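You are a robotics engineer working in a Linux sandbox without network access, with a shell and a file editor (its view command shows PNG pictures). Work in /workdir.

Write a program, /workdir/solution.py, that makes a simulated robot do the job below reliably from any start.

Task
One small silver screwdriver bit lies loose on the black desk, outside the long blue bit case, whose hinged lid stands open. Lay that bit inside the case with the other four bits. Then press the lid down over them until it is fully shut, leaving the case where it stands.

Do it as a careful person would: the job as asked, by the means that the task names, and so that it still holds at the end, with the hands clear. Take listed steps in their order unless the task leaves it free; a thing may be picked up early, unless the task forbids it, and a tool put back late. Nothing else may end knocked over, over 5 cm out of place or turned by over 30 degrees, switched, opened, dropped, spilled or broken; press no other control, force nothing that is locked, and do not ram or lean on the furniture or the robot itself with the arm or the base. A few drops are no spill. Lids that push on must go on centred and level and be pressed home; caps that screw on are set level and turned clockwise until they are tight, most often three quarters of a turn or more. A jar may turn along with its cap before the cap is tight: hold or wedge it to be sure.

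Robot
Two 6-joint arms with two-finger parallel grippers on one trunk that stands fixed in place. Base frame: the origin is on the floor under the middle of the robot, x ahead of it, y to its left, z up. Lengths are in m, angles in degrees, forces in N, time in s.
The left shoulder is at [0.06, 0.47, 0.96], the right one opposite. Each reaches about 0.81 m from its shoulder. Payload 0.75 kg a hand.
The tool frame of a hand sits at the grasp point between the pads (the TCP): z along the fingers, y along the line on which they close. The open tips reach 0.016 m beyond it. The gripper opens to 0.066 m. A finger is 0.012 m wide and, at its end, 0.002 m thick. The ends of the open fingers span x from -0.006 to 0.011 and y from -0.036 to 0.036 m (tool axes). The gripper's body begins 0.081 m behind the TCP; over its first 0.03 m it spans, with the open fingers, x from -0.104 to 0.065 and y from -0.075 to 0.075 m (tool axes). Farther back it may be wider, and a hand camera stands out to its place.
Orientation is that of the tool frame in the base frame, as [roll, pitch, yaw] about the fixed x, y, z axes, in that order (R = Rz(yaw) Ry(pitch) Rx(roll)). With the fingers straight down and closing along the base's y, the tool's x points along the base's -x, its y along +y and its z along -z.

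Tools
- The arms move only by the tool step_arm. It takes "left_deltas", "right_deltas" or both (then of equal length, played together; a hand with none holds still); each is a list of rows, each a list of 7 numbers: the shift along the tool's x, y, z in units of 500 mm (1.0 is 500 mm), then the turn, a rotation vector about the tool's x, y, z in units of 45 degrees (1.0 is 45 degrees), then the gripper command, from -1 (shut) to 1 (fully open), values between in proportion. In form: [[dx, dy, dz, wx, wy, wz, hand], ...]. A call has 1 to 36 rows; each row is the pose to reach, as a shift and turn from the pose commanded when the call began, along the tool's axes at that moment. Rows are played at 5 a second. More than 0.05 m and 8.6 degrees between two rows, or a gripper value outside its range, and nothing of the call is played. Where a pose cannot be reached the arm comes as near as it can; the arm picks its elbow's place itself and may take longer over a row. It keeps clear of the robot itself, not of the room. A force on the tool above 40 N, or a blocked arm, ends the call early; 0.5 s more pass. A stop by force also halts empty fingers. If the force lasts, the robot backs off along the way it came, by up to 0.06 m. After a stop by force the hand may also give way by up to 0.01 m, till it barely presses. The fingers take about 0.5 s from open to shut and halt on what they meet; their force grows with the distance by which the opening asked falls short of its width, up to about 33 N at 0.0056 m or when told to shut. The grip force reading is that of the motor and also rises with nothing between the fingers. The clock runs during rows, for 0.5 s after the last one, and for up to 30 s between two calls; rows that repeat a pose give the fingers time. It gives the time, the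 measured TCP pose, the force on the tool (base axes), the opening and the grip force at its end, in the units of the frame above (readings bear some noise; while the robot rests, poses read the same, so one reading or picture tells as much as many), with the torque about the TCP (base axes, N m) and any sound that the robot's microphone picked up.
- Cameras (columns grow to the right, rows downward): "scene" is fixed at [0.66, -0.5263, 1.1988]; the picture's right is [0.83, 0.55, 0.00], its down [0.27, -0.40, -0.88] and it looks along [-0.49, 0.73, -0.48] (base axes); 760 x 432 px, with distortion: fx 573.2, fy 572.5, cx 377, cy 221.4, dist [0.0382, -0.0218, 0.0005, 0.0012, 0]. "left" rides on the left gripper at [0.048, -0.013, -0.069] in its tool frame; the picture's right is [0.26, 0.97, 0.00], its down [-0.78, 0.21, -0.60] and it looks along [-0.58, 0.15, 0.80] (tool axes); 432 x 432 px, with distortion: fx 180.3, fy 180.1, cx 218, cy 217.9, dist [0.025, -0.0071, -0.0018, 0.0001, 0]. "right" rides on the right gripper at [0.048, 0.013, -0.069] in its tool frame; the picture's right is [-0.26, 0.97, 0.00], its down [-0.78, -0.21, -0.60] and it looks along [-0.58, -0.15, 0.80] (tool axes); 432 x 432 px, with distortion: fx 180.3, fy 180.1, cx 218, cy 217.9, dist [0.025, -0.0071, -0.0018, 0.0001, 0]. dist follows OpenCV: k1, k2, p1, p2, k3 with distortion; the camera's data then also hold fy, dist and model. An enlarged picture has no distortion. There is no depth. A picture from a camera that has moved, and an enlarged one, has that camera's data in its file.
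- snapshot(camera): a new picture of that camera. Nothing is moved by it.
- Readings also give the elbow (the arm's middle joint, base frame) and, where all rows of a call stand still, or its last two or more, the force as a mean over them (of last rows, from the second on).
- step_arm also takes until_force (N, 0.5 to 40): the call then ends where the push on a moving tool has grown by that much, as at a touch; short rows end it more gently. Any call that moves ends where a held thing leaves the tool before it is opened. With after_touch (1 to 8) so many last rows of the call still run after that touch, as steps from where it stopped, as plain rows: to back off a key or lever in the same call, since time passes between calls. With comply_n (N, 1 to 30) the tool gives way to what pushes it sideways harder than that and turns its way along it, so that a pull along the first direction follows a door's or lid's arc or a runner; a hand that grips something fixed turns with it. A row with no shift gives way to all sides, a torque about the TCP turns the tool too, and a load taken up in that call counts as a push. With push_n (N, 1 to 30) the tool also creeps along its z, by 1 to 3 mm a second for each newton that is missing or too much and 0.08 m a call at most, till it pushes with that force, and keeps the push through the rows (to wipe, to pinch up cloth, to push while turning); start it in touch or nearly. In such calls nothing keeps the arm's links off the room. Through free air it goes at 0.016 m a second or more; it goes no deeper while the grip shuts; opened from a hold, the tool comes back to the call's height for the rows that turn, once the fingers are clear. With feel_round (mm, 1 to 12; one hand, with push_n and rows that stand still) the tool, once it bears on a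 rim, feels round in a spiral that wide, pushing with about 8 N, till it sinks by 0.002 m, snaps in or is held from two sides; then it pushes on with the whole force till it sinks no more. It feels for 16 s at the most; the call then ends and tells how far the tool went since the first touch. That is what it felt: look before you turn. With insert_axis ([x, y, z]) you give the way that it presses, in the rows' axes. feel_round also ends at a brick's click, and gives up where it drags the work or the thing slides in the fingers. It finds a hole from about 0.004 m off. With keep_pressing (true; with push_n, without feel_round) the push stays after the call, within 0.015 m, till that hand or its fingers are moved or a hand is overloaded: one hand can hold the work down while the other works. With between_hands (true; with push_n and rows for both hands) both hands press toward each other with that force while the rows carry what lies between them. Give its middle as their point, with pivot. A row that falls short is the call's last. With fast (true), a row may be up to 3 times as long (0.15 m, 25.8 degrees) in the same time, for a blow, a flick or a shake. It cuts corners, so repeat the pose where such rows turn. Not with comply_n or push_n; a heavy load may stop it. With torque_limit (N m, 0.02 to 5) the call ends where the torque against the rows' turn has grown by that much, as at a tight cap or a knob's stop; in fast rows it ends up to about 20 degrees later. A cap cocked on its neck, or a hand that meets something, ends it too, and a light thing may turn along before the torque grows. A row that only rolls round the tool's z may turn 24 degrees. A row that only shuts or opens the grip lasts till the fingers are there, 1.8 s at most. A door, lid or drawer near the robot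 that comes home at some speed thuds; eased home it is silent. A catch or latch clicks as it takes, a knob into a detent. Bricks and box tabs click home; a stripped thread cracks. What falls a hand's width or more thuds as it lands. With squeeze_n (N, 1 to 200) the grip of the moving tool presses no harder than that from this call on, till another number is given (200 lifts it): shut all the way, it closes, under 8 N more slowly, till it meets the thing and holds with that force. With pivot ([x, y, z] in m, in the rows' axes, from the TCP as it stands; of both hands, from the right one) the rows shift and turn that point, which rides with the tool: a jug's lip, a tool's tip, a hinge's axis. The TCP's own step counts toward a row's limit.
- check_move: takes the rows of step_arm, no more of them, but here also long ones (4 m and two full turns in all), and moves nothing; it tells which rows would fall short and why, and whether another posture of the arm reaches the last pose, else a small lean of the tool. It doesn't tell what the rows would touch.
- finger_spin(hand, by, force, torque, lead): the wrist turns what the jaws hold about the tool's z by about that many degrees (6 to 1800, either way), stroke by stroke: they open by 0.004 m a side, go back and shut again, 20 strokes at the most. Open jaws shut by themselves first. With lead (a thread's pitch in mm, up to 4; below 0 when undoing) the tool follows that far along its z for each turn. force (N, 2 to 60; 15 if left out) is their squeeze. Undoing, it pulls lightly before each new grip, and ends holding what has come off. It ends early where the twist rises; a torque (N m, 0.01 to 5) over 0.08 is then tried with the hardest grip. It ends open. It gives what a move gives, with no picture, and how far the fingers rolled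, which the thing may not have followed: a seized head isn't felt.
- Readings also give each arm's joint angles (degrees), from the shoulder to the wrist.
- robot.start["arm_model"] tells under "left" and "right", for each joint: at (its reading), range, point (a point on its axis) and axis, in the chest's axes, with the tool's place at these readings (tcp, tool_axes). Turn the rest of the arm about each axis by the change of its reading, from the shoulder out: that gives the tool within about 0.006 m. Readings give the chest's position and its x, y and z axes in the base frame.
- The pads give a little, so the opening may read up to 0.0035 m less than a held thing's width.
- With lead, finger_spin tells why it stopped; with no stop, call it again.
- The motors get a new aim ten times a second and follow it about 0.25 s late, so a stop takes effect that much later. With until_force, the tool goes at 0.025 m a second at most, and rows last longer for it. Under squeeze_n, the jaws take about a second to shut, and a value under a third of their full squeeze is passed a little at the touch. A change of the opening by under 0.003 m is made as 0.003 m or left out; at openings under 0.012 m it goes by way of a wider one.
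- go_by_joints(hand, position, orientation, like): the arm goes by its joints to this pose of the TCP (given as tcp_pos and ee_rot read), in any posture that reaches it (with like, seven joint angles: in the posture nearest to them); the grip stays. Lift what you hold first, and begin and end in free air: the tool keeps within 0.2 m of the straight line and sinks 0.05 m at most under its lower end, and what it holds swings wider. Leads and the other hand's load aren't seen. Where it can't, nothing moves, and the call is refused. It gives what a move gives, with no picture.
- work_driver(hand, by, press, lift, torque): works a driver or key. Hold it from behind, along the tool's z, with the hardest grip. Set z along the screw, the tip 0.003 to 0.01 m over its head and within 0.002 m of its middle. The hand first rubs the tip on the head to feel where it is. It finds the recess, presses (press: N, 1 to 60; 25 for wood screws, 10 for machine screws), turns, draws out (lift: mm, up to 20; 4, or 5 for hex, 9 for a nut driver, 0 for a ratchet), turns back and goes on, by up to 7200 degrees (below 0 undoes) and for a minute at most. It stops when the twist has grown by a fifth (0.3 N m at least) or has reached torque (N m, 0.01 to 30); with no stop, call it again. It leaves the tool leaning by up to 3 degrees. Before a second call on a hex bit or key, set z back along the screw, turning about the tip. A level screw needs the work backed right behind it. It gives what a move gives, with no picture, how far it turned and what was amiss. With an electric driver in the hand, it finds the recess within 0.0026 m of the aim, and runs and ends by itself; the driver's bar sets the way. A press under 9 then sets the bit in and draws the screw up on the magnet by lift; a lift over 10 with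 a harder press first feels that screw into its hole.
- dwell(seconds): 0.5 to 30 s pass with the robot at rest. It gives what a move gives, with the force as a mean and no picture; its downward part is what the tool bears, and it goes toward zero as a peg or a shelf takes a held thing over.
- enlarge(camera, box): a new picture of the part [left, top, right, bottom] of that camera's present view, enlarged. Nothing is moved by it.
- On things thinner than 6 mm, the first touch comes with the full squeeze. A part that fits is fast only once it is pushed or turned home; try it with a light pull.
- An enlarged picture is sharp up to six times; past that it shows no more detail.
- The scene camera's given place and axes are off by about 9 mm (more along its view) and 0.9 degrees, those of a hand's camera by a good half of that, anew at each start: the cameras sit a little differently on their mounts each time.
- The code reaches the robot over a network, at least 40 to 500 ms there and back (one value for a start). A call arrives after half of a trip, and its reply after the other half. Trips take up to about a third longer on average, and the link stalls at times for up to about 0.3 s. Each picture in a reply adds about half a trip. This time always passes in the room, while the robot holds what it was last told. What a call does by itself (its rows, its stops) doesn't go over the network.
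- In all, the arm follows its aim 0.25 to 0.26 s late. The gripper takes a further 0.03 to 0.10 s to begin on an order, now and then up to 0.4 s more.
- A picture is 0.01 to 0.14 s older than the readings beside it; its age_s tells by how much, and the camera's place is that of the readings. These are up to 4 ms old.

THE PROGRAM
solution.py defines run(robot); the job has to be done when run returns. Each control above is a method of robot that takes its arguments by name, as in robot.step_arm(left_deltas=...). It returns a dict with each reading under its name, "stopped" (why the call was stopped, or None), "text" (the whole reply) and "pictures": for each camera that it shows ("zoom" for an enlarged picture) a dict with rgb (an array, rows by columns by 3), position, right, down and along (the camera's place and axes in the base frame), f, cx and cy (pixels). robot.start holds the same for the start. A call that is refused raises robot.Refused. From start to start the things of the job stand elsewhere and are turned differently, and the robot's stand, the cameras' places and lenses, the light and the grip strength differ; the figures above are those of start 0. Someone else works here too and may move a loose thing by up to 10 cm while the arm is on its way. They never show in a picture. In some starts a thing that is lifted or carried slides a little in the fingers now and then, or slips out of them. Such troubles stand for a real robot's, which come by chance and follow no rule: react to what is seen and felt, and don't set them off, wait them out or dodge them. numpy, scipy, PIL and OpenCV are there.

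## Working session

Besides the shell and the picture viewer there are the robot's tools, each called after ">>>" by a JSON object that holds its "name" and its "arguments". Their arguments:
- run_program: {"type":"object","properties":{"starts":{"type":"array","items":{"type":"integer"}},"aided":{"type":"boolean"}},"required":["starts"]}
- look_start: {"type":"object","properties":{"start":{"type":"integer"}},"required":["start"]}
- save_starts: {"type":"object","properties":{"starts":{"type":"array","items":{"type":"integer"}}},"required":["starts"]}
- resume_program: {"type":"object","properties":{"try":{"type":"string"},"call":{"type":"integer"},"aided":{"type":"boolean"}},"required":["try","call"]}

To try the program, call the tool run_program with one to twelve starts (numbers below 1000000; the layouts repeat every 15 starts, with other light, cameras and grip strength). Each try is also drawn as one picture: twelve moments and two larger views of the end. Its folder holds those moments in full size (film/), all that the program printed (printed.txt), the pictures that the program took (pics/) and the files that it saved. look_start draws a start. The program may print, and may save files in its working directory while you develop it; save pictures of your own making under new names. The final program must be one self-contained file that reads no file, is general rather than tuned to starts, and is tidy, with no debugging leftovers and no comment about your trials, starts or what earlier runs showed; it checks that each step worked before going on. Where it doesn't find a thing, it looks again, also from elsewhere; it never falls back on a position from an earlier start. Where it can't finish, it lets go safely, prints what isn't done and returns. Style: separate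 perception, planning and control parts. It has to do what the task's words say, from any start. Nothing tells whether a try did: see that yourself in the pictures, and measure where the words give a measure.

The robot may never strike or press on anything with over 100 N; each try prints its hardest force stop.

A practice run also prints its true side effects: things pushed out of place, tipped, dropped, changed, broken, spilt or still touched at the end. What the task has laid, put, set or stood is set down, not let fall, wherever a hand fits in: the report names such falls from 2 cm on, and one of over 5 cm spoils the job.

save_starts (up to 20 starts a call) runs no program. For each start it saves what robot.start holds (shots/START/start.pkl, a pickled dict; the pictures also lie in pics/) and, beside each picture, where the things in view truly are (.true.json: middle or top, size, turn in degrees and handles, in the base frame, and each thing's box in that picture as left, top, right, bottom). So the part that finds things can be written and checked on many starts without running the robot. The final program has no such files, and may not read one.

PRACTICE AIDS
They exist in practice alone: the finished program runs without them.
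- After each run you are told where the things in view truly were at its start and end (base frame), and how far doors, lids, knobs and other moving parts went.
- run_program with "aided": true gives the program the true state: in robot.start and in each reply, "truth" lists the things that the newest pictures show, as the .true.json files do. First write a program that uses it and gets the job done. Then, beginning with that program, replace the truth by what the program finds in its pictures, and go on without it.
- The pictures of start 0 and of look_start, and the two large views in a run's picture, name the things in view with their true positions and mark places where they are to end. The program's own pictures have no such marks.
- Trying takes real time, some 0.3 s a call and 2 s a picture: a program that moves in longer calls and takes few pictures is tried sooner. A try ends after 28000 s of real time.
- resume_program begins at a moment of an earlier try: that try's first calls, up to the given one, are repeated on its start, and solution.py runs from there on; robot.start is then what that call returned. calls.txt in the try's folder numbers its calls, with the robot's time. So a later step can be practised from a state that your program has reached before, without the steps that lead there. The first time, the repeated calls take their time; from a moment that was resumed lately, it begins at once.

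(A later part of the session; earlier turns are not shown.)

```bash
cd /workdir; cat src/p0_head.py src/p1_see.py
```

```text
"""Lay the loose screwdriver bit into the blue bit case and press the lid shut.

The file has four parts: geometry, perception, planning and control.  Lengths are in
metres and angles in radians.  The case, whose shape is known, also serves as the target
on which each arm's joint readings and hand camera are calibrated while it works.
"""
import itertools
from dataclasses import dataclass, replace

import cv2
import numpy as np
from scipy import ndimage
from scipy.spatial.transform import Rotation

# ======================================================================================
# Geometry
# ======================================================================================

UP = np.array([0.0, 0.0, 1.0])
FLAT = np.array([1.0, 1.0, 0.0])
DEG = np.pi / 180

DESK_HEIGHT = 0.74                      # first guess; pictures and touch refine it
DESK_MIDDLE = np.array([0.43, -0.07, 0.0])  # of the stretch of desk that the arms can work on
DESK_HALF = (0.23, 0.31)
TRAY = np.array([0.051, 0.190, 0.0115])  # outside: across, along, up
LID = np.array([0.052, 0.192, 0.0043])
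HINGE = np.array([-0.0245, 0.0, 0.011])
OPEN_LID = 95 * DEG                     # first guess
WALL = 0.003                            # thickness of the tray's walls and floor

OTHER_BITS = 4
SHANK = 0.0170                          # length of a bit's hexagonal part
POINT = 0.0085                          # length of its tapered part
BIT_HEIGHT = 0.0063

TIP = np.array([0.0025, 0.0, 0.016])    # middle of the fingers' ends, in the tool frame
FULL_GAP = 0.066

CORNERS = np.array(list(itertools.product((0.0, 1.0), repeat=3)))


def rot(vector):
    return Rotation.from_rotvec(vector).as_matrix()


def rotvec(matrix):
    return Rotation.from_matrix(matrix).as_rotvec()


def unit(vector):
    return vector / np.linalg.norm(vector, axis=-1, keepdims=True)


def heading(yaw):
    return np.stack([np.cos(yaw), np.sin(yaw), np.zeros_like(yaw)], -1)


def bearing(vector):
    return np.arctan2(vector[..., 1], vector[..., 0])


def wrap(angle):
    return (angle + np.pi) % (2 * np.pi) - np.pi


def attitude(yaw, lean):
    """Tool axes for fingers down and the tool's x towards yaw, then leant over.

    lean is a level vector towards where the wrist goes, as long as the angle.
    """
    x = heading(yaw)
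    down = np.broadcast_to(-UP, x.shape)
    return rot(np.cross(UP, lean)) @ np.stack([x, np.cross(down, x), down], -1)


def yaw_and_lean(axes):
    """The inverse of attitude."""
    turn = np.cross(UP, -axes[:, 2])
    sine = np.linalg.norm(turn)
    turn = turn * np.arcsin(min(sine, 1.0)) / max(sine, 1e-9)
    return bearing(rot(-turn) @ axes[:, 0]), np.cross(turn, UP)


def combinations(*choices):
    return [values.ravel() for values in np.meshgrid(*choices, indexing="ij")]


def level_grid(centre, half, cell, yaw=0.0):
    """A rectangle of points on a level plane; its columns run along yaw."""
    x, y = (np.arange(-round(size / cell), round(size / cell) + 1) * cell for size in half)
    return centre + x[None, :, None] * heading(yaw) + y[:, None, None] * heading(yaw + np.pi / 2)


def finger_points(gap, levels):
    """Points on the pad and the back of each wedge-shaped finger: (finger, level, point, 3)."""
    return np.array([[[TIP + [across * (0.0055 + 0.35 * up), side * (gap / 2 + thick), -up]
                       for across in (-1, -0.33, 0.33, 1) for thick in (0, 0.002 + 0.49 * up)]
                      for up in levels] for side in (-1, 1)])


BODY = np.vstack([level_grid(np.array(centre), half, 0.012).reshape(-1, 3) for centre, half in (
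    ([0.0, 0.0, -0.081], (0.024, 0.072)),       # the bar that the fingers run on
    ([0.05, 0.0, -0.066], (0.012, 0.024)),      # the cameras on either side of it
    ([-0.08, 0.0, -0.083], (0.024, 0.024)))])


@dataclass(frozen=True)
class Pose:
    """One pose of a hand, or many: the fingertips' place, and yaw and lean as in attitude."""
    tip: np.ndarray
    yaw: np.ndarray
    lean: np.ndarray

    @classmethod
    def tilted(cls, tip, yaw, pitch, roll):
        """Poses that lean along the tool's x by pitch and across it by roll."""
        lean = pitch[:, None] * heading(yaw) + roll[:, None] * heading(yaw + np.pi / 2)
        return cls(tip + 0 * lean, yaw, lean)

    @classmethod
    def joined(cls, parts):
        return cls(np.vstack([part.tip for part in parts]), np.hstack([part.yaw for part in parts]),
                   np.vstack([part.lean for part in parts]))

    def __getitem__(self, index):
        return Pose(self.tip[index], self.yaw[index], self.lean[index])

    @property
    def axes(self):
        return attitude(self.yaw, self.lean)

    @property
    def pitch(self):
        return (self.lean * heading(self.yaw)).sum(-1)

    def moved(self, shift):
        return replace(self, tip=self.tip + shift)

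    def at_height(self, z):
        return replace(self, tip=self.tip * FLAT + UP * z)

    def carry(self, points):
        """Where these points of the tool frame lie in each pose."""
        return self.tip[..., None, :] + (points - TIP) @ np.swapaxes(self.axes, -1, -2)

    def distance(self, other):
        """The farthest that any part of the gripper's body lies from its place in another pose."""
        return np.linalg.norm(self.carry(BODY) - other.carry(BODY), axis=-1).max()


@dataclass(frozen=True)
class Case:
    """Own frame: x from the hinge to the front, y along the case, z up from the desk."""
    centre: np.ndarray
    yaw: float
    lid: float

    @property
    def axes(self):
        return rot(UP * self.yaw)

    @property
    def desk(self):
        return self.centre[2]

    def world(self, points):
        return np.asarray(points) @ self.axes.T + self.centre

    def local(self, points):
        return (points - self.centre) @ self.axes

    @property
    def lid_axes(self):
        return self.axes @ rot([0, -self.lid, 0])

    def blocks(self):
        """Tray and lid, each as (first corner, axes, size)."""
        return [(self.world(-TRAY * FLAT / 2), self.axes, TRAY),
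                (self.world(HINGE - [0, LID[1] / 2, 0]), self.lid_axes, LID)]

    def corners(self):
        return np.array([start + CORNERS * size @ axes.T for start, axes, size in self.blocks()])

    def distances(self, points):
        """From the points to the tray and to the lid; negative inside."""
        beyond = np.array([abs((points - start) @ axes - size / 2) - size / 2
                           for start, axes, size in self.blocks()])
        return np.linalg.norm(np.maximum(beyond, 0), axis=-1) + np.minimum(beyond.max(-1), 0)


@dataclass(frozen=True)
class Bit:
    """centre is the middle of the shank; yaw runs from there to the point.

    sure tells, from 0 to 1, how clearly the point was told from the butt.
    """
    centre: np.ndarray
    yaw: float
    sure: float = 0.0

    def agrees(self, other):
        """Whether two sightings may well be of the same bit at rest."""
        return (np.linalg.norm((self.centre - other.centre) * FLAT) < 0.014
                and abs(np.cos(self.yaw - other.yaw)) > 0.85)


class Kinematics:
    """One arm's chain of joints, from the robot's own model of it."""
    LEAST_BEND = 10.5 * DEG     # in a straighter arm the joints' friction reads as a large force

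    def __init__(self, start, side):
        model = start["arm_model"][side]
        chest, turn = np.array(start["chest position"]), np.array(start["chest axes"]).T
        self.joints = [i for i, axis in enumerate(model["axis"]) if np.any(axis)]
        self.home = DEG * np.array(model["at"])[self.joints]
        self.limits = DEG * np.array(model["range"])[self.joints]
        self.points = np.array(model["point"])[self.joints] @ turn.T + chest
        self.axes = unit(np.array(model["axis"])[self.joints] @ turn.T)
        self.tcp = turn @ model["tcp"] + chest
        self.tool = rot(rotvec(turn @ np.array(model["tool_axes"]).T))
        self.shoulder = self.points[1]

    def forward(self, angles):
        """TCP, tool axes and Jacobian."""
        turn, shift, axes, points = np.eye(3), np.zeros(3), [], []
        steps = rot(self.axes * (angles - self.home)[:, None])
        for axis, point, step in zip(self.axes, self.points, steps):
            axes.append(turn @ axis)
            points.append(turn @ point + shift)
            shift = shift + turn @ (point - step @ point)
            turn = turn @ step
        tcp = turn @ self.tcp + shift
        jacobian = np.vstack([np.cross(axes, tcp - np.array(points)).T, np.transpose(axes)])
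        return tcp, turn @ self.tool, jacobian

    def inverse(self, tcp, axes, near):
        angles = near.copy()
        for _ in range(40):
            at, turned, jacobian = self.forward(angles)
            miss = np.r_[tcp - at, rotvec(axes @ turned.T)]
            if np.abs(miss).max() < 1e-5:
                break
            step = jacobian.T @ np.linalg.solve(jacobian @ jacobian.T + 1e-5 * np.eye(6), miss)
            angles += step * min(1.0, 0.3 / np.abs(step).max())
        return angles

    def spare_reach(self, poses):
        """Angle by which the arm could still stretch in these poses; negative: too far."""
        elbow, wrist = self.points[2], self.points[4]
        upper, fore = np.linalg.norm(elbow - self.shoulder), np.linalg.norm(wrist - elbow)
        hand = np.linalg.norm(self.tcp - wrist)
        span = poses.carry(-hand * UP[None])[..., 0, :] - self.shoulder
        far = np.linalg.norm(span, axis=-1)
        cosine = (upper ** 2 + far ** 2 - fore ** 2) / (2 * upper * far)
        bend = np.arccos(np.minimum(cosine, 1.0)) - np.maximum(cosine - 1, 0)
        rise, ahead = np.array([UP, np.cross(self.axes[1], UP)]) @ (elbow - self.shoulder)
        lowest = np.arctan2(rise, ahead) - (self.limits[1, 1] - self.home[1])
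        return bend - np.maximum(lowest - np.arcsin(span[..., 2] / far), self.LEAST_BEND)

    def homeward(self, tip):
        return bearing(self.shoulder - tip)

    def twist(self, poses):
        """About the angle of the last joint: none where the tool's x faces the shoulder."""
        return wrap(poses.yaw - self.homeward(poses.tip))


# ======================================================================================
# Perception
# ======================================================================================

class Picture:
    """An image with its lens, and the camera's pose as far as it is known."""

    def __init__(self, data):
        self.focal = np.array([data["f"], data.get("fy", data["f"])])
        self.middle = np.array([data["cx"], data["cy"]])
        self.dist = np.array(data.get("dist", np.zeros(5)), float)
        self.eye = np.array(data["position"], float)
        self.axes = rot(rotvec(np.column_stack([data["right"], data["down"], data["along"]])))
        rgb = np.asarray(data["rgb"], np.float32)
        self.size = np.array(rgb.shape[1::-1])
        rgb = rgb / self._colour_cast(rgb)
        self.grey = rgb.mean(2)
        self.blue = cv2.GaussianBlur(rgb[..., 2] - rgb[..., :2].mean(2), (0, 0), 0.7)
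        self.is_blue = self.blue > np.maximum(8, 0.14 * self.grey)
        self.hidden = np.zeros(self.grey.shape, bool)
        self.angles = None

    @staticmethod
    def _colour_cast(rgb):
        """The tint of what is dark and nearly grey: the desk and the gripper."""
        colours = cv2.GaussianBlur(rgb, (0, 0), 1.5)[::4, ::4].reshape(-1, 3)
        level = colours.mean(1)
        plain = (level > 15) & (level < 110) & (np.ptp(colours, axis=1) < 0.35 * level)
        if plain.sum() < 50:
            return np.ones(3, np.float32)
        return np.median(colours[plain] / level[plain, None], axis=0)

    def project(self, points, pose=None):
        eye, axes = pose or (self.eye, self.axes)
        seen = (points - eye) @ axes
        depth = np.maximum(seen[..., 2], 1e-3)
        x, y = np.clip(seen[..., 0] / depth, -9, 9), np.clip(seen[..., 1] / depth, -9, 9)
        k1, k2, p1, p2, k3 = self.dist
        r2 = np.minimum(x * x + y * y, 3.0)
        gain = 1 + r2 * (k1 + r2 * (k2 + r2 * k3))
        return self.middle + self.focal * np.stack(
            [x * gain + 2 * p1 * x * y + p2 * (r2 + 2 * x * x),
             y * gain + 2 * p2 * x * y + p1 * (r2 + 2 * y * y)], -1)

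    def on_level(self, pixel, height):
        """Where the ray through a pixel comes down to this height, or None."""
        lens = np.array([[self.focal[0], 0, self.middle[0]],
                         [0, self.focal[1], self.middle[1]], [0, 0, 1]])
        flat = cv2.undistortPoints(np.array(pixel, float).reshape(1, 1, 2), lens, self.dist)
        ray = self.axes @ np.r_[flat.ravel(), 1]
        return self.eye + ray * (height - self.eye[2]) / ray[2] if ray[2] < -0.05 else None

    @staticmethod
    def sample(image, pixels, outside=0.0):
        return ndimage.map_coordinates(image.astype(np.float32), [pixels[..., 1], pixels[..., 0]],
                                       order=1, cval=outside)

    def cover(self, bodies, pose=None):
        """Mask of the convex bodies with these corner points."""
        mask = np.zeros(self.grey.shape, np.uint8)
        for body in bodies:
            pixels = np.round(self.project(body.reshape(-1, 3), pose) * 4).astype(np.int32)
            cv2.fillConvexPoly(mask, cv2.convexHull(pixels), 1, shift=2)
        return mask > 0

    def grown(self, mask, angle):
        distance = cv2.distanceTransform((~mask).astype(np.uint8), cv2.DIST_L2, 3)
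        return distance <= angle * self.focal[0]

    def blue_patch(self, mask):
        """All the blue in view that hangs together with the blue under the mask."""
        labels, _ = ndimage.label(self.is_blue & ~self.hidden)
        return np.isin(labels, np.unique(labels[mask])) & (labels > 0)

    def hide_fingers(self, tcp, axes, gap):
        """Mask the two fingers, and the lower part of the view that their bases take up."""
        bases = TIP + [0.008, -0.15, -0.056] + CORNERS * [-0.3, 0.3, 0]
        bodies = [*finger_points(gap, np.linspace(0, 0.06, 7)), bases]
        self.hidden = self.grown(self.cover([body @ axes.T + tcp for body in bodies]), 0.06)


def blue_spots(picture, desk):
    """Places on the desk where something blue of about the case's size shows, best first."""
    mask = cv2.morphologyEx((picture.is_blue & ~picture.hidden).astype(np.uint8),
                            cv2.MORPH_OPEN, np.ones((3, 3), np.uint8))
    _, _, stats, centres = cv2.connectedComponentsWithStats(mask)
    spots = []
    for pixels, centre in zip(stats[1:, cv2.CC_STAT_AREA], centres[1:]):
        spot = picture.on_level(centre, desk + 0.02)
        if spot is None or not (0.2 < spot[0] < 0.8 and abs(spot[1]) < 0.45):
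            continue
        area = pixels * (((spot - picture.eye) @ picture.axes[:, 2]) / picture.focal[0]) ** 2
        if 0.0008 < area < 0.04:
            spots.append((area, spot * FLAT + UP * desk))
    return [spot for _, spot in sorted(spots, key=lambda item: -item[0])]


@dataclass(frozen=True)
class Fit:
    """A Tracker's estimate, how well it suits the pictures, and how much of the case they show."""
    state: np.ndarray
    cov: np.ndarray
    merit: float
    share: float


class Tracker:
    """Estimates the case's pose together with one arm's errors, picture by picture.

    The state holds the joints' offsets, the turn and shift of the camera on its mount,
    and the case.  Each picture updates it through the case's outline, as in an iterated
    Kalman filter.
    """
    JOINTS, TURN, SHIFT = slice(0, 6), slice(6, 9), slice(9, 12)
    CENTRE, YAW, LID = slice(12, 15), 15, 16
    COUNT = 17
    MOVABLE = [12, 13, 15, 16]
    LOOSE = np.array([0.05, 0.05, 30 * DEG, 8 * DEG])
    PLAY = 0.08 * DEG

    def __init__(self, kinematics, tcp, axes, picture):
        self.kinematics = kinematics
        self.mount_shift, self.mount_axes = (picture.eye - tcp) @ axes, axes.T @ picture.axes
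        self.known = False
        self.state = np.zeros(self.COUNT)
        self.state[self.CENTRE], self.state[self.LID] = UP * DESK_HEIGHT, OPEN_LID
        self.cov = np.diag(np.r_[DEG * np.array([1, 1.3, 1.5, 2.5, 2.5, 3, 0.4, 0.4, 0.4]),
                                 [0.003] * 3, 0.05, 0.05, 0.01, 1, 1] ** 2)
        along_view = 0.006 * self.mount_axes[:, 2]      # the way that a camera is most off
        self.cov[self.SHIFT, self.SHIFT] += np.outer(along_view, along_view)

    @property
    def offsets(self):
        return self.state[self.JOINTS]

    @property
    def case(self):
        return self._case(self.state)

    def _case(self, state):
        return Case(state[self.CENTRE].copy(), state[self.YAW], state[self.LID])

    def _camera(self, picture, state):
        angles = picture.angles + state[self.JOINTS]
        if len(state) > self.COUNT:
            angles = angles + state[self.COUNT:]
        tcp, axes, _ = self.kinematics.forward(angles)
        return (tcp + axes @ (self.mount_shift + state[self.SHIFT]),
                axes @ rot(state[self.TURN]) @ self.mount_axes)

    def adopt(self, picture, near, gap):
        """Note the joint readings behind a new picture of this hand, and mask the fingers."""
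        axes = picture.axes @ self.mount_axes.T
        tcp = picture.eye - axes @ self.mount_shift
        picture.angles = self.kinematics.inverse(tcp, axes, near)
        picture.hide_fingers(tcp, axes, gap)
        self.place(picture)

    def place(self, picture):
        """Give the picture the best camera pose that is known by now."""
        picture.eye, picture.axes = self._camera(picture, self.state)

    def _released(self, case):
        """State and covariance with the case at a new guess, tied to nothing seen before."""
        state, cov = self.state.copy(), self.cov.copy()
        state[self.MOVABLE] = *case.centre[:2], case.yaw, case.lid
        cov[self.MOVABLE, :] = cov[:, self.MOVABLE] = 0
        cov[self.MOVABLE, self.MOVABLE] = self.LOOSE ** 2
        return state, cov

    def lose(self, guess):
        """The case has to be found anew, probably near this place."""
        self.known, self.state[self.CENTRE][:2] = False, guess[:2]

    def expect(self, lid):
        """The hand has worked on the case: it may have shifted, and the lid stands anew."""
        self.state[self.LID] = lid
        self.cov[self.LID, :] = self.cov[:, self.LID] = 0
        self.cov[self.MOVABLE, self.MOVABLE] += np.array([0.003, 0.003, 2 * DEG, 8 * DEG]) ** 2

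    def follow(self, picture):
        """Update from a picture that shows the case about where it is expected."""
        fit = self._fit(picture, self.state, self.cov)
        if fit:
            self.state, self.cov = fit.state, fit.cov
        return fit is not None

    def misses(self, picture):
        """Whether the case is absent from where the picture ought to show it."""
        self.place(picture)
        expected = picture.cover(self.case.corners()) & ~picture.hidden
        ahead = unit(self.case.corners() - picture.eye) @ picture.axes[:, 2]
        in_view = ahead.min() > 0.2 and expected.sum() > 1500
        return in_view and picture.is_blue[expected].mean() < 0.6

    def suits(self, picture):
        """Whether what little of the case a picture shows lies where it is expected."""
        expected = picture.cover(self.case.corners()) & ~picture.hidden
        patch = picture.blue_patch(expected)
        return (patch ^ expected).sum() < 0.25 * expected.sum() + 1500

    def search(self, pictures):
        """Find the case anew, as the guess that suits all the pictures best."""
        best = Fit(self.state, self.cov, 0.0, 0.0)
        lids = [self.case.lid] if self.known else [self.case.lid, OPEN_LID, 0.0, OPEN_LID / 2]
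        for lid, first in itertools.product(dict.fromkeys(lids), range(len(pictures))):
            fits = [self._fit_all(pictures[first:] + pictures[:first], guess)
                    for guess in self._guesses(pictures[first], lid)]
            best = max([best] + fits, key=lambda fit: fit.merit)
            if best.merit > 0.88:
                break
        if best.merit < 0.7 or best.share < 0.6:
            return False
        self.state, self.cov, self.known = best.state, best.cov, True
        return True

    def _height(self, angles, point):
        """How high this point of the tool is above the desk, and how that varies with the state."""
        tcp, axes, jacobian = self.kinematics.forward(angles + self.offsets)
        lever = axes @ point
        slope = np.zeros(self.COUNT)
        slope[self.JOINTS] = jacobian[2] + np.cross(jacobian[3:].T, lever)[:, 2]
        slope[self.CENTRE] = -UP
        return (tcp + lever)[2] - self.case.desk, slope

    def least_height(self, angles, point):
        """The lowest that this point of the tool may well lie above the desk."""
        height, slope = self._height(angles, point)
        return height - 2.5 * np.sqrt(slope @ self.cov @ slope)

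    def touch(self, angles, point):
        """Update from a contact: this point of the tool rested on the desk."""
        height, slope = self._height(angles, point)
        gain = self.cov @ slope / (slope @ self.cov @ slope + 0.001 ** 2)
        self.state = self.state - gain * height
        self.cov = self.cov - np.outer(gain, slope @ self.cov)

    @staticmethod
    def _best_shift(picture, mask, span):
        """The shift, of at most span pixels, that lays the mask best on what is blue."""
        vote = np.where(picture.hidden, 0, 2 * picture.is_blue - 1).astype(np.float32)
        left, top, width, height = cv2.boundingRect(mask.astype(np.uint8))
        if not width:
            return np.zeros(2), -np.inf
        area = np.pad(vote, span)[top:top + height + 2 * span, left:left + width + 2 * span]
        shape = mask[top:top + height, left:left + width].astype(np.float32)
        _, best, _, at = cv2.minMaxLoc(cv2.matchTemplate(area, shape, cv2.TM_CCORR))
        return np.array(at, float) - span, best

    def _guesses(self, picture, lid):
        """For each blue spot, the best rough pose with the lid on either side."""
        def match(case):
            shift, score = self._best_shift(picture, picture.cover(case.corners()), 50)
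            centre = picture.on_level(picture.project(case.centre) + shift, case.desk)
            return (score, replace(case, centre=centre)) if centre is not None else (-np.inf, case)

        self.place(picture)
        guesses = []
        for spot in blue_spots(picture, self.case.desk)[:2]:
            tried = [match(match(Case(spot, yaw, lid))[1]) for yaw in DEG * np.arange(0, 360, 8)]
            tried = [case for _, case in sorted(tried, key=lambda item: -item[0])]
            turned = next(case for case in tried if np.cos(case.yaw - tried[0].yaw) < -0.7)
            guesses += [tried[0], turned]
        return [case for case in guesses if not self.known or np.cos(case.yaw - self.case.yaw) > 0]

    def _fit_all(self, pictures, guess):
        """The guess after all the pictures; one that it doesn't suit has no merit."""
        (state, cov), merit, share = self._released(guess), 0.0, 0.0
        for picture in pictures:
            fit = self._fit(picture, state, cov)
            if fit:
                state, cov = fit.state, fit.cov
                merit, share = merit + fit.merit, max(share, fit.share)
        return Fit(state, cov, merit / len(pictures), share)

    def _outline(self, picture, state):
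        """Points on the case's outline: block, place in it, pixel and outward normal."""
        pose, case = self._camera(picture, state), self._case(state)
        rows = []
        for block, (start, axes, size) in enumerate(case.blocks()):
            eye = (pose[0] - start) @ axes
            for along, ends in itertools.product(range(3), itertools.product((0, 1), repeat=2)):
                others = [axis for axis in range(3) if axis != along]
                faces = [eye[axis] > size[axis] if end else eye[axis] < 0
                         for axis, end in zip(others, ends)]
                if faces[0] == faces[1]:
                    continue
                count = max(1, int(size[along] / 0.004))
                places = np.zeros((count, 3))
                places[:, along], places[:, others] = (np.arange(count) + 0.5) / count, ends
                points = start + places * size @ axes.T
                pixels = picture.project(points, pose)
                ahead = picture.project(points + 1e-4 * axes[:, along], pose) - pixels + 1e-9
                normals = unit(ahead[:, ::-1] * [1, -1])
                inner = picture.project(start + axes @ size / 2, pose)
                normals *= np.sign(((pixels - inner) * normals).sum(1))[:, None]
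                rows.append(np.column_stack([np.full(count, block), places, pixels, normals]))
        rows = np.vstack(rows)
        covered = picture.cover(case.corners(), pose)
        rows = rows[picture.sample(covered, rows[:, 4:6] + 2.5 * rows[:, 6:]) < 0.1]
        return rows[:, 0].astype(int), rows[:, 1:4], rows[:, 4:6], rows[:, 6:]

    @staticmethod
    def _edges(picture, pixels, normals, span):
        """Along each normal: where the blue ends, whether it does, and whether that is in view."""
        steps = np.arange(-span - 2, span + 2.1, 0.5)
        line = pixels[:, None] + steps[:, None] * normals[:, None]
        blue, grey = picture.sample(picture.blue, line), 0.35 * picture.sample(picture.grey, line)
        hidden = picture.sample(picture.hidden, line, 1.0) > 0
        blue_drop, grey_drop = blue[:, :-8] - blue[:, 8:], grey[:, :-8] - grey[:, 8:]
        strength = (blue_drop + np.minimum(abs(grey_drop), 1.5 * np.maximum(blue_drop, 0))
                    - np.maximum(blue[:, 8:] - 4, 0))
        strength[hidden[:, :-8] | hidden[:, 8:]] = 0
        best = strength.argmax(1)[:, None]
        profile = sum(layer * np.take_along_axis(drop, best, 1)
                      for layer, drop in ((blue, blue_drop), (grey, grey_drop)))
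        window = best + np.arange(7)
        slope = np.take_along_axis(profile[:, :-2] - profile[:, 2:], window, 1)
        weight = np.maximum(slope - 0.4 * slope.max(1, keepdims=True), 0) + 1e-9
        in_view = ~hidden[:, 2 * span:2 * span + 9].any(1)
        found = in_view & (strength.max(1) > 6)
        return (weight * steps[window + 1]).sum(1) / weight.sum(1), found, in_view

    def _fit(self, picture, prior, cov):
        """The estimate that lays the outline on the picture's edges, or None if none does."""
        prior = np.r_[prior, np.zeros(6)]
        full = np.diag(np.full(len(prior), self.PLAY ** 2))
        full[:self.COUNT, :self.COUNT] = cov
        stiffness = np.linalg.inv(full)

        def pixels_at(state, block, places):
            on_both = [start + places * size @ axes.T
                       for start, axes, size in self._case(state).blocks()]
            return picture.project(np.choose(block[:, None], on_both), self._camera(picture, state))

        def linearised(state, block, places):
            pixels = pixels_at(state, block, places)
            return pixels, np.stack([(pixels_at(state + nudge, block, places) - pixels) / 1e-5
                                     for nudge in 1e-5 * np.eye(len(state))], -1)

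        def solve(state, slopes, misses, weights):
            info = stiffness + slopes.T * weights @ slopes
            pull = slopes.T @ (weights * misses) + stiffness @ (prior - state)
            return state + np.linalg.solve(info, pull), info

        _, slopes = linearised(prior, np.zeros(1, int), np.full((1, 3), 0.5))
        slopes = slopes[0]
        doubt = np.sqrt(np.trace(slopes @ full @ slopes.T))
        mask = picture.cover(self._case(prior).corners(), self._camera(picture, prior))
        shift, _ = self._best_shift(picture, mask, int(min(3 * doubt, 40)) + 1)
        state, info = solve(prior, slopes, shift, np.full(2, 1 / 3.0 ** 2))
        for span in (12, 9, 6, 4, 3, 2, 2):
            block, places, pixels, normals = self._outline(picture, state)
            misses, found, in_view = self._edges(picture, pixels, normals, span)
            if found.sum() < 25:
                return None
            _, slopes = linearised(state, block[found], places[found])
            slopes = np.einsum("nk,nkj->nj", normals[found], slopes)
            misses, scale = misses[found], 0.3 * span
            left, begun = misses, state
            for _ in range(4):
                weights = 1 / (1 + (left / scale) ** 2) / (0.5 + scale) ** 2
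                state, info = solve(begun, slopes, misses, weights)
                left = misses - slopes @ (state - begun)
        snug = np.exp(-0.5 * (left / 0.9) ** 2).sum() / in_view.sum()
        fit = Fit(state[:self.COUNT], np.linalg.inv(info)[:self.COUNT, :self.COUNT],
                  snug * self._overlap(picture, state), in_view.mean())
        surprise = (state - prior) @ stiffness @ (state - prior)
        return fit if fit.merit > 0.6 and fit.share > 0.2 and surprise < 45 else None

    def _overlap(self, picture, state):
        """The share of the blue patch under the model that the model accounts for."""
        mask = picture.cover(self._case(state).corners(), self._camera(picture, state))
        patch = picture.blue_patch(mask)
        return (patch & picture.grown(mask, 0.015)).sum() / max(patch.sum(), 1)
```

```bash
cd /workdir; cat src/p2_bit.py src/p3_plan.py
```

```text
def desk_view(picture, case, grid):
    """Log brightness above the bare desk's at the points of a grid.

    It is 0 behind the case, and NaN where the picture has no good view of the points.
    """
    pixels = picture.project(grid)
    rays = unit(grid - picture.eye)
    seen = ((picture.sample(picture.hidden, pixels, 1.0) == 0) & (rays[..., 2] < -0.5)
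            & (rays @ picture.axes[:, 2] > 0.3))
    covered = picture.sample(picture.grown(picture.cover(case.corners()), 0.008), pixels) > 0
    cell = np.linalg.norm(grid[0, 1] - grid[0, 0])
    blur = max(0.4, 0.4 * cell * picture.focal[0] / (picture.eye[2] - case.desk))
    level = np.log(picture.sample(cv2.GaussianBlur(picture.grey, (0, 0), blur), pixels) + 8)
    if (seen & ~covered).any():
        level -= np.percentile(level[seen & ~covered], 30)
    return np.where(seen, level * ~covered, np.nan).astype(np.float32)


class DeskMap:
    """Where the pictures show anything else than the bare, dark desk.

    Dark things beyond the desk's front edge look like the desk, so it is trusted only as far
    towards the robot as the case and the loose bit stand on it.
    """
    CELL = 0.004

    def __init__(self, pictures, case, bit_place):
        grid = level_grid(DESK_MIDDLE + UP * case.desk, DESK_HALF, self.CELL)
        darkest = np.fmin.reduce([desk_view(picture, case, grid) for picture in pictures])
        taken = np.where(np.isnan(darkest), 0.2, darkest > 0.5)
        taken[grid[..., 0] < min(case.corners()[0, :, 0].min(), bit_place[0]) - 0.03] = 1
        self.origin, self.taken = grid[0, 0, :2], cv2.blur(taken, (7, 7))

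    def clutter(self, points):
        """From 0 over the bare desk to 1 over other things or beyond its edge."""
        return Picture.sample(self.taken, (points[..., :2] - self.origin) / self.CELL, 1.0)


def tray_contents(picture, case):
    """For each thing in the tray its cells, in the case's frame; None without a full view."""
    inside = TRAY[:2] / 2 - WALL - 0.0015
    grid = level_grid(case.centre + UP * (WALL + 0.004), inside, 0.001, case.yaw)
    pixels = picture.project(grid)
    screened = picture.hidden | picture.cover(case.corners()[1:])
    if picture.sample(screened, pixels, 1.0).mean() > 0.06:
        return None
    floor, rim = (picture.cover([case.world((2 * CORNERS - 1) * [*inside, 0] + UP * height)])
                  for height in (WALL, TRAY[2]))
    grey = picture.sample(cv2.GaussianBlur(picture.grey, (0, 0), 0.7), pixels) + 8
    light, tint = (layer - ndimage.median_filter(layer, (41, 1), mode="mirror")
                   for layer in (np.log(grey), picture.sample(picture.blue, pixels) / grey))
    odd = (abs(light) / 0.45 + abs(tint) / 0.3 > 1) & (picture.sample(floor & rim, pixels) == 1)
    odd &= (light > 0) | (abs(case.local(grid)[..., 1]) < inside[1] - 0.007)   # not a wall's shade
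    labels, count = ndimage.label(ndimage.binary_dilation(odd, iterations=2))
    things = [case.local(grid[odd & (labels == label)]) for label in range(1, count + 1)]
    return [cells for cells in things if len(cells) >= 25 and np.ptp(cells[:, 0]) < 0.032]


def newcomers(before, after):
    """Places along the tray of new things: those that lie apart, and those that join an old one."""
    def breadth(cells):
        return min(cv2.minAreaRect(cells[:, :2].astype(np.float32))[1])

    apart, joined = [], []
    for cells in after:
        low, high = cells[:, 1].min() - 0.003, cells[:, 1].max() + 0.003
        old = [other for other in before if low < other[:, 1].mean() < high]
        if not old:
            apart.append(cells[:, 1].mean())
        elif len(old) == 1 and breadth(cells) > breadth(old[0]) + 0.0055:
            joined.append(cells[:, 1].mean())
    return apart, joined


class BitFinder:
    """Finds a loose bit by its top facet: an even bar, brighter than all that lies around it."""
    REACH = 0.025
    # Rectangles in the bit's frame, in millimetres: from, to along it and from, to across it.
    FACET = [(-7.6, 7.6, -1.4, 1.4)]
    AROUND = ([(start, start + 9, side, side + 3) for start in (-9, 0, 9) for side in (-7.5, 4.5)]
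              + [(-12.3, -9.8, -1.7, 1.7), (20, 23, -1.7, 1.7)])

    @classmethod
    def candidates(cls, picture, case):
        """(contrast, bit) for all that looks like a loose bit in the picture, roughly placed."""
        yaws = DEG * np.arange(0, 360, 15)
        centres, contrast, _ = cls._match(picture, case, DESK_MIDDLE, DESK_HALF, 0.00125, yaws)
        best, best_yaw = contrast.max(0), yaws[contrast.argmax(0)]
        peaks = np.argwhere((best == ndimage.maximum_filter(best, 17)) & (best > 0.22))
        return [(best[row, column], Bit(centres[row, column], best_yaw[row, column]))
                for row, column in peaks if cls._on_bare_desk(picture, case, centres[row, column])]

    @classmethod
    def measure(cls, picture, case, near, radius):
        """The bit that lies within the radius, exactly placed, or None."""
        yaws, half = DEG * np.arange(0, 360, 5), (radius + cls.REACH,) * 2
        centres, contrast, uneven = cls._match(picture, case, near, half, 0.0005, yaws)
        contrast = np.where(uneven < 0.28, contrast, 0)     # highlights fade along their length
        likely = contrast > max(0.33, 0.4 * contrast.max())
        if not likely.any():
            return None
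        score = np.where(likely, contrast - 4 * uneven, -np.inf)
        index, row, column = np.unravel_index(score.argmax(), score.shape)
        centre, yaw = centres[row, column], yaws[index]
        if not (cls._on_bare_desk(picture, case, centre)
                and cls._stands_out(picture, case, centre, yaw)):
            return None
        ahead, behind = (cls._point_shows(picture, centre, yaw + turn) for turn in (0, np.pi))
        return Bit(centre, yaw + np.pi * (behind > ahead), min(1.0, abs(ahead - behind) / 0.2))

    @classmethod
    def _match(cls, picture, case, middle, half, cell, yaws):
        """The places tried, and for each yaw and place the facet's contrast and unevenness."""
        grid = level_grid(middle * FLAT + UP * (case.desk + BIT_HEIGHT), half, cell)
        view = desk_view(picture, case, grid)
        dim, bright = (np.nan_to_num(view, nan=level) for level in (-1.0, 1.0))
        contrast, uneven = [], []
        for yaw in yaws:
            around = cls._means(bright, cell, yaw, cls.AROUND)
            facet, square = (cls._means(dim ** power, cell, yaw, cls.FACET)[0] for power in (1, 2))
            uneven.append(np.sqrt(np.maximum(square - facet ** 2, 0)))
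            glare = np.maximum(around.mean(0) - 0.4, 0)
            contrast.append(facet - uneven[-1] - around.max(0) - glare)
        margin = round(cls.REACH / cell)
        return grid[margin:-margin, margin:-margin], np.array(contrast), np.array(uneven)

    @classmethod
    def _means(cls, image, cell, yaw, rectangles):
        """For a bit at each cell, turned by yaw: the image's mean over each rectangle."""
        grid = 1000 * level_grid(0 * UP, (cls.REACH,) * 2, cell, -yaw)
        means = []
        for rectangle in rectangles:
            low, high = np.reshape(rectangle, (2, 2)).T
            inside = np.minimum(grid[..., :2] - low, high - grid[..., :2]) / (1000 * cell)
            kernel = np.clip(inside + 0.5, 0, 1).prod(-1).astype(np.float32)
            means.append(cv2.matchTemplate(image, kernel / kernel.sum(), cv2.TM_CCORR))
        return np.array(means)

    @staticmethod
    def _on_bare_desk(picture, case, centre):
        """Whether the surroundings are smooth and not blue, unlike keys or the case's inside."""
        grid = level_grid(centre, (0.022, 0.022), 0.001)
        rough = np.hypot(*np.gradient(cv2.GaussianBlur(desk_view(picture, case, grid), (0, 0), 1)))
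        blueness = picture.sample(picture.blue / (picture.grey + 8), picture.project(grid))
        rough = rough[~np.isnan(rough)]
        return len(rough) > 100 and np.median(rough) < 0.06 and np.median(blueness) < 0.3

    @classmethod
    def _stands_out(cls, picture, case, centre, yaw):
        """Whether the facet outshines all beside it and most around it, unlike a key's rim."""
        grid = level_grid(centre, (cls.REACH,) * 2, 0.0005, yaw)
        view = np.nan_to_num(desk_view(picture, case, grid))
        along, across = (abs((grid - centre) @ heading(yaw + turn)) for turn in (0, np.pi / 2))
        facet = np.median(view[(along < 0.0076) & (across < 0.0011)])
        beside = cv2.blur(view, (5, 3))[(along < 0.0081) & (abs(across - 0.0065) < 0.0016)]
        return facet > max(beside.max() + 0.15, 2 * np.percentile(view, 70))

    @staticmethod
    def _point_shows(picture, centre, yaw):
        """How far the place of the point's outer half differs from the desk on both sides."""
        strip = level_grid(centre + 0.0145 * heading(yaw), (0.001, 0.006), 0.0005, yaw)
        pixels = picture.project(strip)
        grey = picture.sample(picture.grey, pixels) + 8
        return sum(np.minimum(abs(layer[9:-9] - (layer[:3] + layer[-3:]).mean(0) / 2), 0.4).mean()
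                   for layer in (np.log(grey), 1.5 * picture.sample(picture.blue, pixels) / grey))


# ======================================================================================
# Planning
# ======================================================================================

SAFE = 0.09         # fingertips this high above the desk clear the open lid
LOW = 0.028         # at this height they carry a bit clear of the tray
RELEASE_GAP = 0.014
HOPELESS = 40       # a plan that costs more than this is not carried out
ROOM = np.array([[0.19, -0.31], [0.75, 0.25]])  # where the hand may be, in x and y
SEARCH_AREA = np.array([[0.3, -0.26], [0.56, 0.14]])  # where the camera may be aimed


def excess(value, good, bad):
    """A cost that sets in where the value passes good and reaches 1 at bad."""
    return np.maximum((value - good) / (bad - good), 0) ** 2


def free_spots(contents):
    """Three places along the tray's widest gap, and how far each is from the next thing."""
    end = TRAY[1] / 2 - WALL
    taken = np.sort(np.concatenate([[-end, end]] + [cells[:, 1] for cells in contents]))
    widest = np.diff(taken).argmax()
    low, high = taken[widest:widest + 2]
    aside = np.array([-0.009, 0, 0.009])
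    return (low + high) / 2 + aside, (high - low) / 2 - abs(aside)


@dataclass(frozen=True)
class Grasp:
    """Pose and gap of the open hand, the bit that it is to take, and if it may hit the case."""
    pose: Pose
    gap: float
    bit: Bit
    cramped: bool


class Planner:
    """Chooses one arm's poses by their cost; each plan comes as (cost, plan)."""
    LID_RADIUS = 0.039

    def __init__(self, kinematics, camera):
        self.kinematics, self.camera = kinematics, camera

    def between(self, start, end, shares):
        """Poses on the straight way, turning the way round that the last joint allows."""
        twist, homeward = self.kinematics.twist, self.kinematics.homeward
        turn = twist(end) - twist(start) + wrap(homeward(end.tip) - homeward(start.tip))
        return Pose(start.tip + np.outer(shares, end.tip - start.tip), start.yaw + shares * turn,
                    start.lean + np.outer(shares, end.lean - start.lean))

    def within_reach(self, pose):
        """The pose, leant towards the shoulder as far as the arm's length calls for."""
        extra = DEG * np.arange(0, 45.0)
        leans = pose.lean + np.outer(extra, heading(self.kinematics.homeward(pose.tip)))
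        poses = Pose(pose.tip + 0 * leans, pose.yaw + 0 * extra, leans)
        return poses[np.argmax(np.minimum(self.kinematics.spare_reach(poses), 8 * DEG))]

    def strain(self, poses, desk):
        """What poses cost the arm itself and in nearness to the furniture."""
        body, twist = poses.carry(BODY), abs(self.kinematics.twist(poses))
        outside = np.maximum(ROOM[0] - body[..., :2], body[..., :2] - ROOM[1]).max((-1, -2))
        return (4 * excess(self.kinematics.spare_reach(poses), 9 * DEG, 5 * DEG)
                + 10 * excess(twist, 135 * DEG, 155 * DEG) + 0.1 * twist ** 2
                + excess(np.linalg.norm(poses.lean, axis=-1), 0, 28 * DEG)
                + 3 * excess(body[..., 2].min(-1) - desk, 0.06, 0.045)
                + 3 * excess(outside, 0, 0.03))

    @staticmethod
    def _crowding(poses, gap, case, weights=(4, 16), lifts=(0, 0.02, 0.04, 0.06)):
        """What poses cost in nearness to the case, at the worst of these heights above them.

        The weights are those of the fingers' nearness to the tray and to the lid.
        """
        fingers = poses.carry(finger_points(gap, np.arange(0, 0.064, 0.005)).reshape(-1, 3))
        body, costs = poses.carry(BODY), []
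        for lift in lifts:
            finger_room = case.distances(fingers + UP * lift).min(-1)
            body_room = case.distances(body + UP * lift).min((0, -1))
            costs.append(weights @ excess(finger_room, 0.008, 0.003)
                         + 4 * excess(body_room, 0.02, 0.01))
        return np.max(costs, 0)

    def steps_in(self, pose, sense):
        """Short steps from the desk's side, best first: swing inwards, draw back upright, rise."""
        span, angle = pose.tip - self.kinematics.shoulder, 4.5 * DEG * sense
        swing = rot(UP * angle)
        back = np.clip(np.linalg.norm(span * FLAT) - 0.1, 0, 0.025) * unit(-span * FLAT)
        upright = 1 - 8 * DEG / max(np.linalg.norm(pose.lean), 8 * DEG)
        return (Pose(pose.tip - span + swing @ span, pose.yaw + angle, swing @ pose.lean),
                Pose(pose.tip + back + 0.015 * UP, pose.yaw, upright * pose.lean),
                pose.moved(0.025 * UP))

    def view(self, target, distance, yaw, ahead=8 * DEG, lean=0 * UP):
        """A pose, turned about as wished, whose camera sees the target above the fingers."""
        turn, extra = combinations(DEG * np.arange(-60, 61, 10), DEG * np.arange(0, 46, 3))
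        leans = lean + np.outer(extra, heading(self.kinematics.homeward(target)))
        sight = self.camera + distance * np.array([-np.sin(ahead), 0, np.cos(ahead)])
        tips = target - attitude(yaw + turn, leans) @ (sight - TIP)
        tips[:, 2] = np.maximum(tips[:, 2], target[2] + SAFE)
        poses = Pose(tips, yaw + turn, leans)
        cost = self.strain(poses, target[2]) + (turn / (15 * DEG)) ** 2
        return cost.min(), poses[cost.argmin()]

    def pick(self, case, bit, contents, desk_map, viewed=None):
        """The grasp that suits the bit's place and the yaw that it was viewed in.

        Unless the tray's contents are None, it suits the bit's place among them too.
        """
        plans = []
        pitch, roll = combinations(DEG * np.arange(-35, 36, 5), DEG * np.arange(-20, 21, 5))
        for yaw in (bit.yaw, bit.yaw + np.pi):
            poses = Pose.tilted(bit.centre * FLAT + UP * case.desk, yaw + 0 * pitch, pitch, roll)
            common = self.strain(poses, case.desk) + excess(abs(roll), 0, 12 * DEG)
            if contents is not None:
                onward, ends = self.places(case, contents, bit, yaw)
                common += (onward + self._change(poses[:, None], ends)).min(1)
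            if viewed is not None:
                common += 2 * (np.cos(yaw - viewed) < 0)
            for gap in (0.028, 0.016):
                flanks = poses.carry(finger_points(gap, [0.02, 0.04]).reshape(-1, 3))
                crowding = self._crowding(poses, gap, case)
                cost = (common + crowding + excess(gap, 0.028, 0.02)
                        + 3 * desk_map.clutter(flanks).mean(-1))
                best = cost.argmin()
                plans.append((cost[best], Grasp(poses[best], gap, bit, crowding[best] > 5)))
        return min(plans, key=lambda plan: plan[0])

    def drag(self, case, bit, desk_map):
        """A pose of the shut fingers on top of the bit, and the way to draw it off the case."""
        turn, pitch, roll, along, aside = combinations(
            DEG * np.arange(0, 360, 22.5), DEG * np.arange(-10, 11, 10),
            DEG * np.arange(-30, 31, 10), (-0.005, 0, 0.005), (-0.0025, 0, 0.0025))
        yaw, top = bit.yaw + turn, bit.centre * FLAT + UP * (case.desk + BIT_HEIGHT)
        tips = top + np.outer(along, heading(bit.yaw)) + aside[:, None] * heading(yaw)
        poses = Pose.tilted(tips, yaw, pitch, roll)
        cost = (self.strain(poses, case.desk) + self._crowding(poses, 0, case, (1.5, 16))
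                + 3 * np.cos(turn) ** 2 + excess(abs(pitch), 0, 8 * DEG)
                + excess(abs(along), 0, 0.006) + excess(abs(aside), 0, 0.002))
        ways = 0.035 * heading(case.yaw + DEG * np.arange(0, 360, 15))
        gain = case.distances(top + ways).min(0) - 0.03 * desk_map.clutter(top + ways)
        return cost.min(), (poses[cost.argmin()], ways[gain.argmax()])

    def place(self, case, contents, grasp):
        """The pose in which the held bit rests on the tray's floor."""
        cost, poses = self.places(case, contents, grasp.bit, grasp.pose.yaw)
        cost = cost + self._change(grasp.pose, poses)
        return cost.min(), poses[cost.argmin()]

    def _change(self, picks, places):
        """What it costs to tip the bit out of level and to turn it."""
        return (excess(abs(places.pitch - picks.pitch), 0, 12 * DEG)
                + 0.15 * abs(self.kinematics.twist(places) - self.kinematics.twist(picks)))

    def places(self, case, contents, bit, grasp_yaw):
        """Costs and poses for laying down the bit after a grasp with this yaw."""
        spots, room = free_spots(contents)
        spot, forward, turn, pitch, roll = combinations(
            range(3), [0, 0.002, 0.004], DEG * np.arange(0, 360, 30),
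            DEG * np.arange(-36, 37, 6), DEG * np.arange(-30, 31, 6))
        middle = case.world(np.column_stack([forward, spots[spot], WALL + 0 * turn]))
        overhang = bit.sure * np.cos(bit.yaw - grasp_yaw) * POINT / 2
        yaw = case.yaw + turn
        poses = Pose.tilted(middle - overhang * heading(yaw), yaw, pitch, roll)
        fingers = case.local(poses.carry(finger_points(RELEASE_GAP, [0.008]).reshape(-1, 3)))
        half = SHANK / 2 + POINT - abs(overhang)
        width = np.maximum(abs(fingers[..., 0]).max(-1), forward + half * abs(np.cos(turn)))
        cost = (self.strain(poses, case.desk) + 4 * excess(TRAY[0] / 2 - WALL - width, 0.009, 0.004)
                + excess(abs(roll), 0, 25 * DEG) + 1.5 * np.sin(turn) ** 2
                + excess(room[spot], 0.03, 0.02))
        best = np.argsort(cost)[:1500]
        crowding = self._crowding(poses[best], RELEASE_GAP, case, (0, 4), lifts=(0, 0.02))
        return cost[best] + crowding, poses[best]

    def stopover(self, case, grasp, desk_map, other):
        """The pose in which to lay the held bit on the bare desk for the other planner's arm."""
        tips = level_grid(DESK_MIDDLE + UP * case.desk, DESK_HALF, 0.015).reshape(-1, 3)
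        turns = self.kinematics.homeward(tips) - self.kinematics.homeward(grasp.pose.tip)
        poses = Pose(tips, grasp.pose.yaw + turns, rot(np.outer(turns, UP)) @ grasp.pose.lean)
        upright = Pose(tips, other.kinematics.homeward(tips), 0 * tips)
        around = tips[:, None] + 0.02 * heading(DEG * np.arange(0, 360, 45))
        cost = (self.strain(poses, case.desk) + other.strain(upright, case.desk)
                + self._crowding(poses, RELEASE_GAP, case, lifts=(0, 0.02))
                + 4 * excess(case.distances(tips).min(0), 0.045, 0.03)
                + 40 * desk_map.clutter(around).max(1)
                + 4 * np.linalg.norm(tips - grasp.pose.tip, axis=1))
        return cost.min(), poses[cost.argmin()]

    def route(self, case, start, end, desk_map):
        """Poses that take a held bit to above its place: low if possible, else over the lid."""
        start, end = (pose.at_height(case.desk + LOW) for pose in (start, end))
        behind, inside = case.local(start.tip)[0], case.local(end.tip)[0]
        detours = [[]] + [[case.world([x, side * (LID[1] / 2 + wide), LOW]) for x in corners]
                          for side in (-1, 1) for wide in (0.035, 0.05)
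                          for corners in ([inside + 0.005], [max(behind, -0.06), inside + 0.005])]
        routes = [[start.at_height(case.desk + SAFE), end.at_height(case.desk + SAFE)]]
        for tips in detours:
            lengths = np.linalg.norm(np.diff([start.tip, *tips, end.tip], axis=0), axis=1).cumsum()
            for shares in (lengths[:-1] / max(lengths[-1], 1e-6), np.ones(len(tips))):
                turned = self.between(start, end, shares)
                routes.append([self.within_reach(replace(turned[i], tip=tip))
                               for i, tip in enumerate(tips)])
        costs = []
        for poses in routes:
            path = Pose.joined([self.between(a, b, np.linspace(0, 1, 25))
                                for a, b in zip([start] + poses, poses + [end])])
            crowding = self._crowding(path, BIT_HEIGHT, case, (0, 4), lifts=(0,))
            costs.append((self.strain(path, case.desk) + crowding).max()
                         + 6 * desk_map.clutter(path.tip).max()
                         + 4 * np.linalg.norm(np.diff(path.tip, axis=0), axis=1).sum()
                         + 6 * excess(path.tip[:, 2].max() - case.desk, LOW, SAFE))
        return min(costs), routes[int(np.argmin(costs))] + [end]

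    def lid_push(self, case):
        """Poses in which the shut fingers take the lid from behind and lead it down."""
        plans, lids = [], np.linspace(max(case.lid, 9 * DEG), 9 * DEG, 9)
        for along, turn in itertools.product((0, -0.035, 0.035), DEG * np.arange(0, 360, 45)):
            poses = [self._on_lid(replace(case, lid=lid), along, case.yaw + turn, spare)
                     for lid, spare in [(lids[0], 0.016)] + [(lid, 0) for lid in lids]]
            cost = (self.strain(Pose.joined(poses), case.desk).max()
                    + excess(abs(along), 0, 0.035) + 1.5 * np.sin(turn) ** 2)
            plans.append((cost, poses))
        return min(plans, key=lambda plan: plan[0])

    def _on_lid(self, case, along, yaw, spare):
        """The pose in which the hand is spare away from the lid's outer face."""
        radial, _, normal = case.lid_axes.T
        contact = case.world(HINGE + [0, along, 0]) + self.LID_RADIUS * radial + LID[2] * normal
        fingers = finger_points(0, np.arange(0, 0.064, 0.002)).reshape(-1, 3)
        pose = Pose(contact, yaw, 0 * UP)
        for _ in range(3):
            points = pose.carry(fingers) - pose.tip
            depth = (points @ normal)[points @ radial < LID[0] - self.LID_RADIUS].min()
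            pose = self.within_reach(Pose(contact + (spare - depth) * normal, yaw, 0 * UP))
        return pose
```

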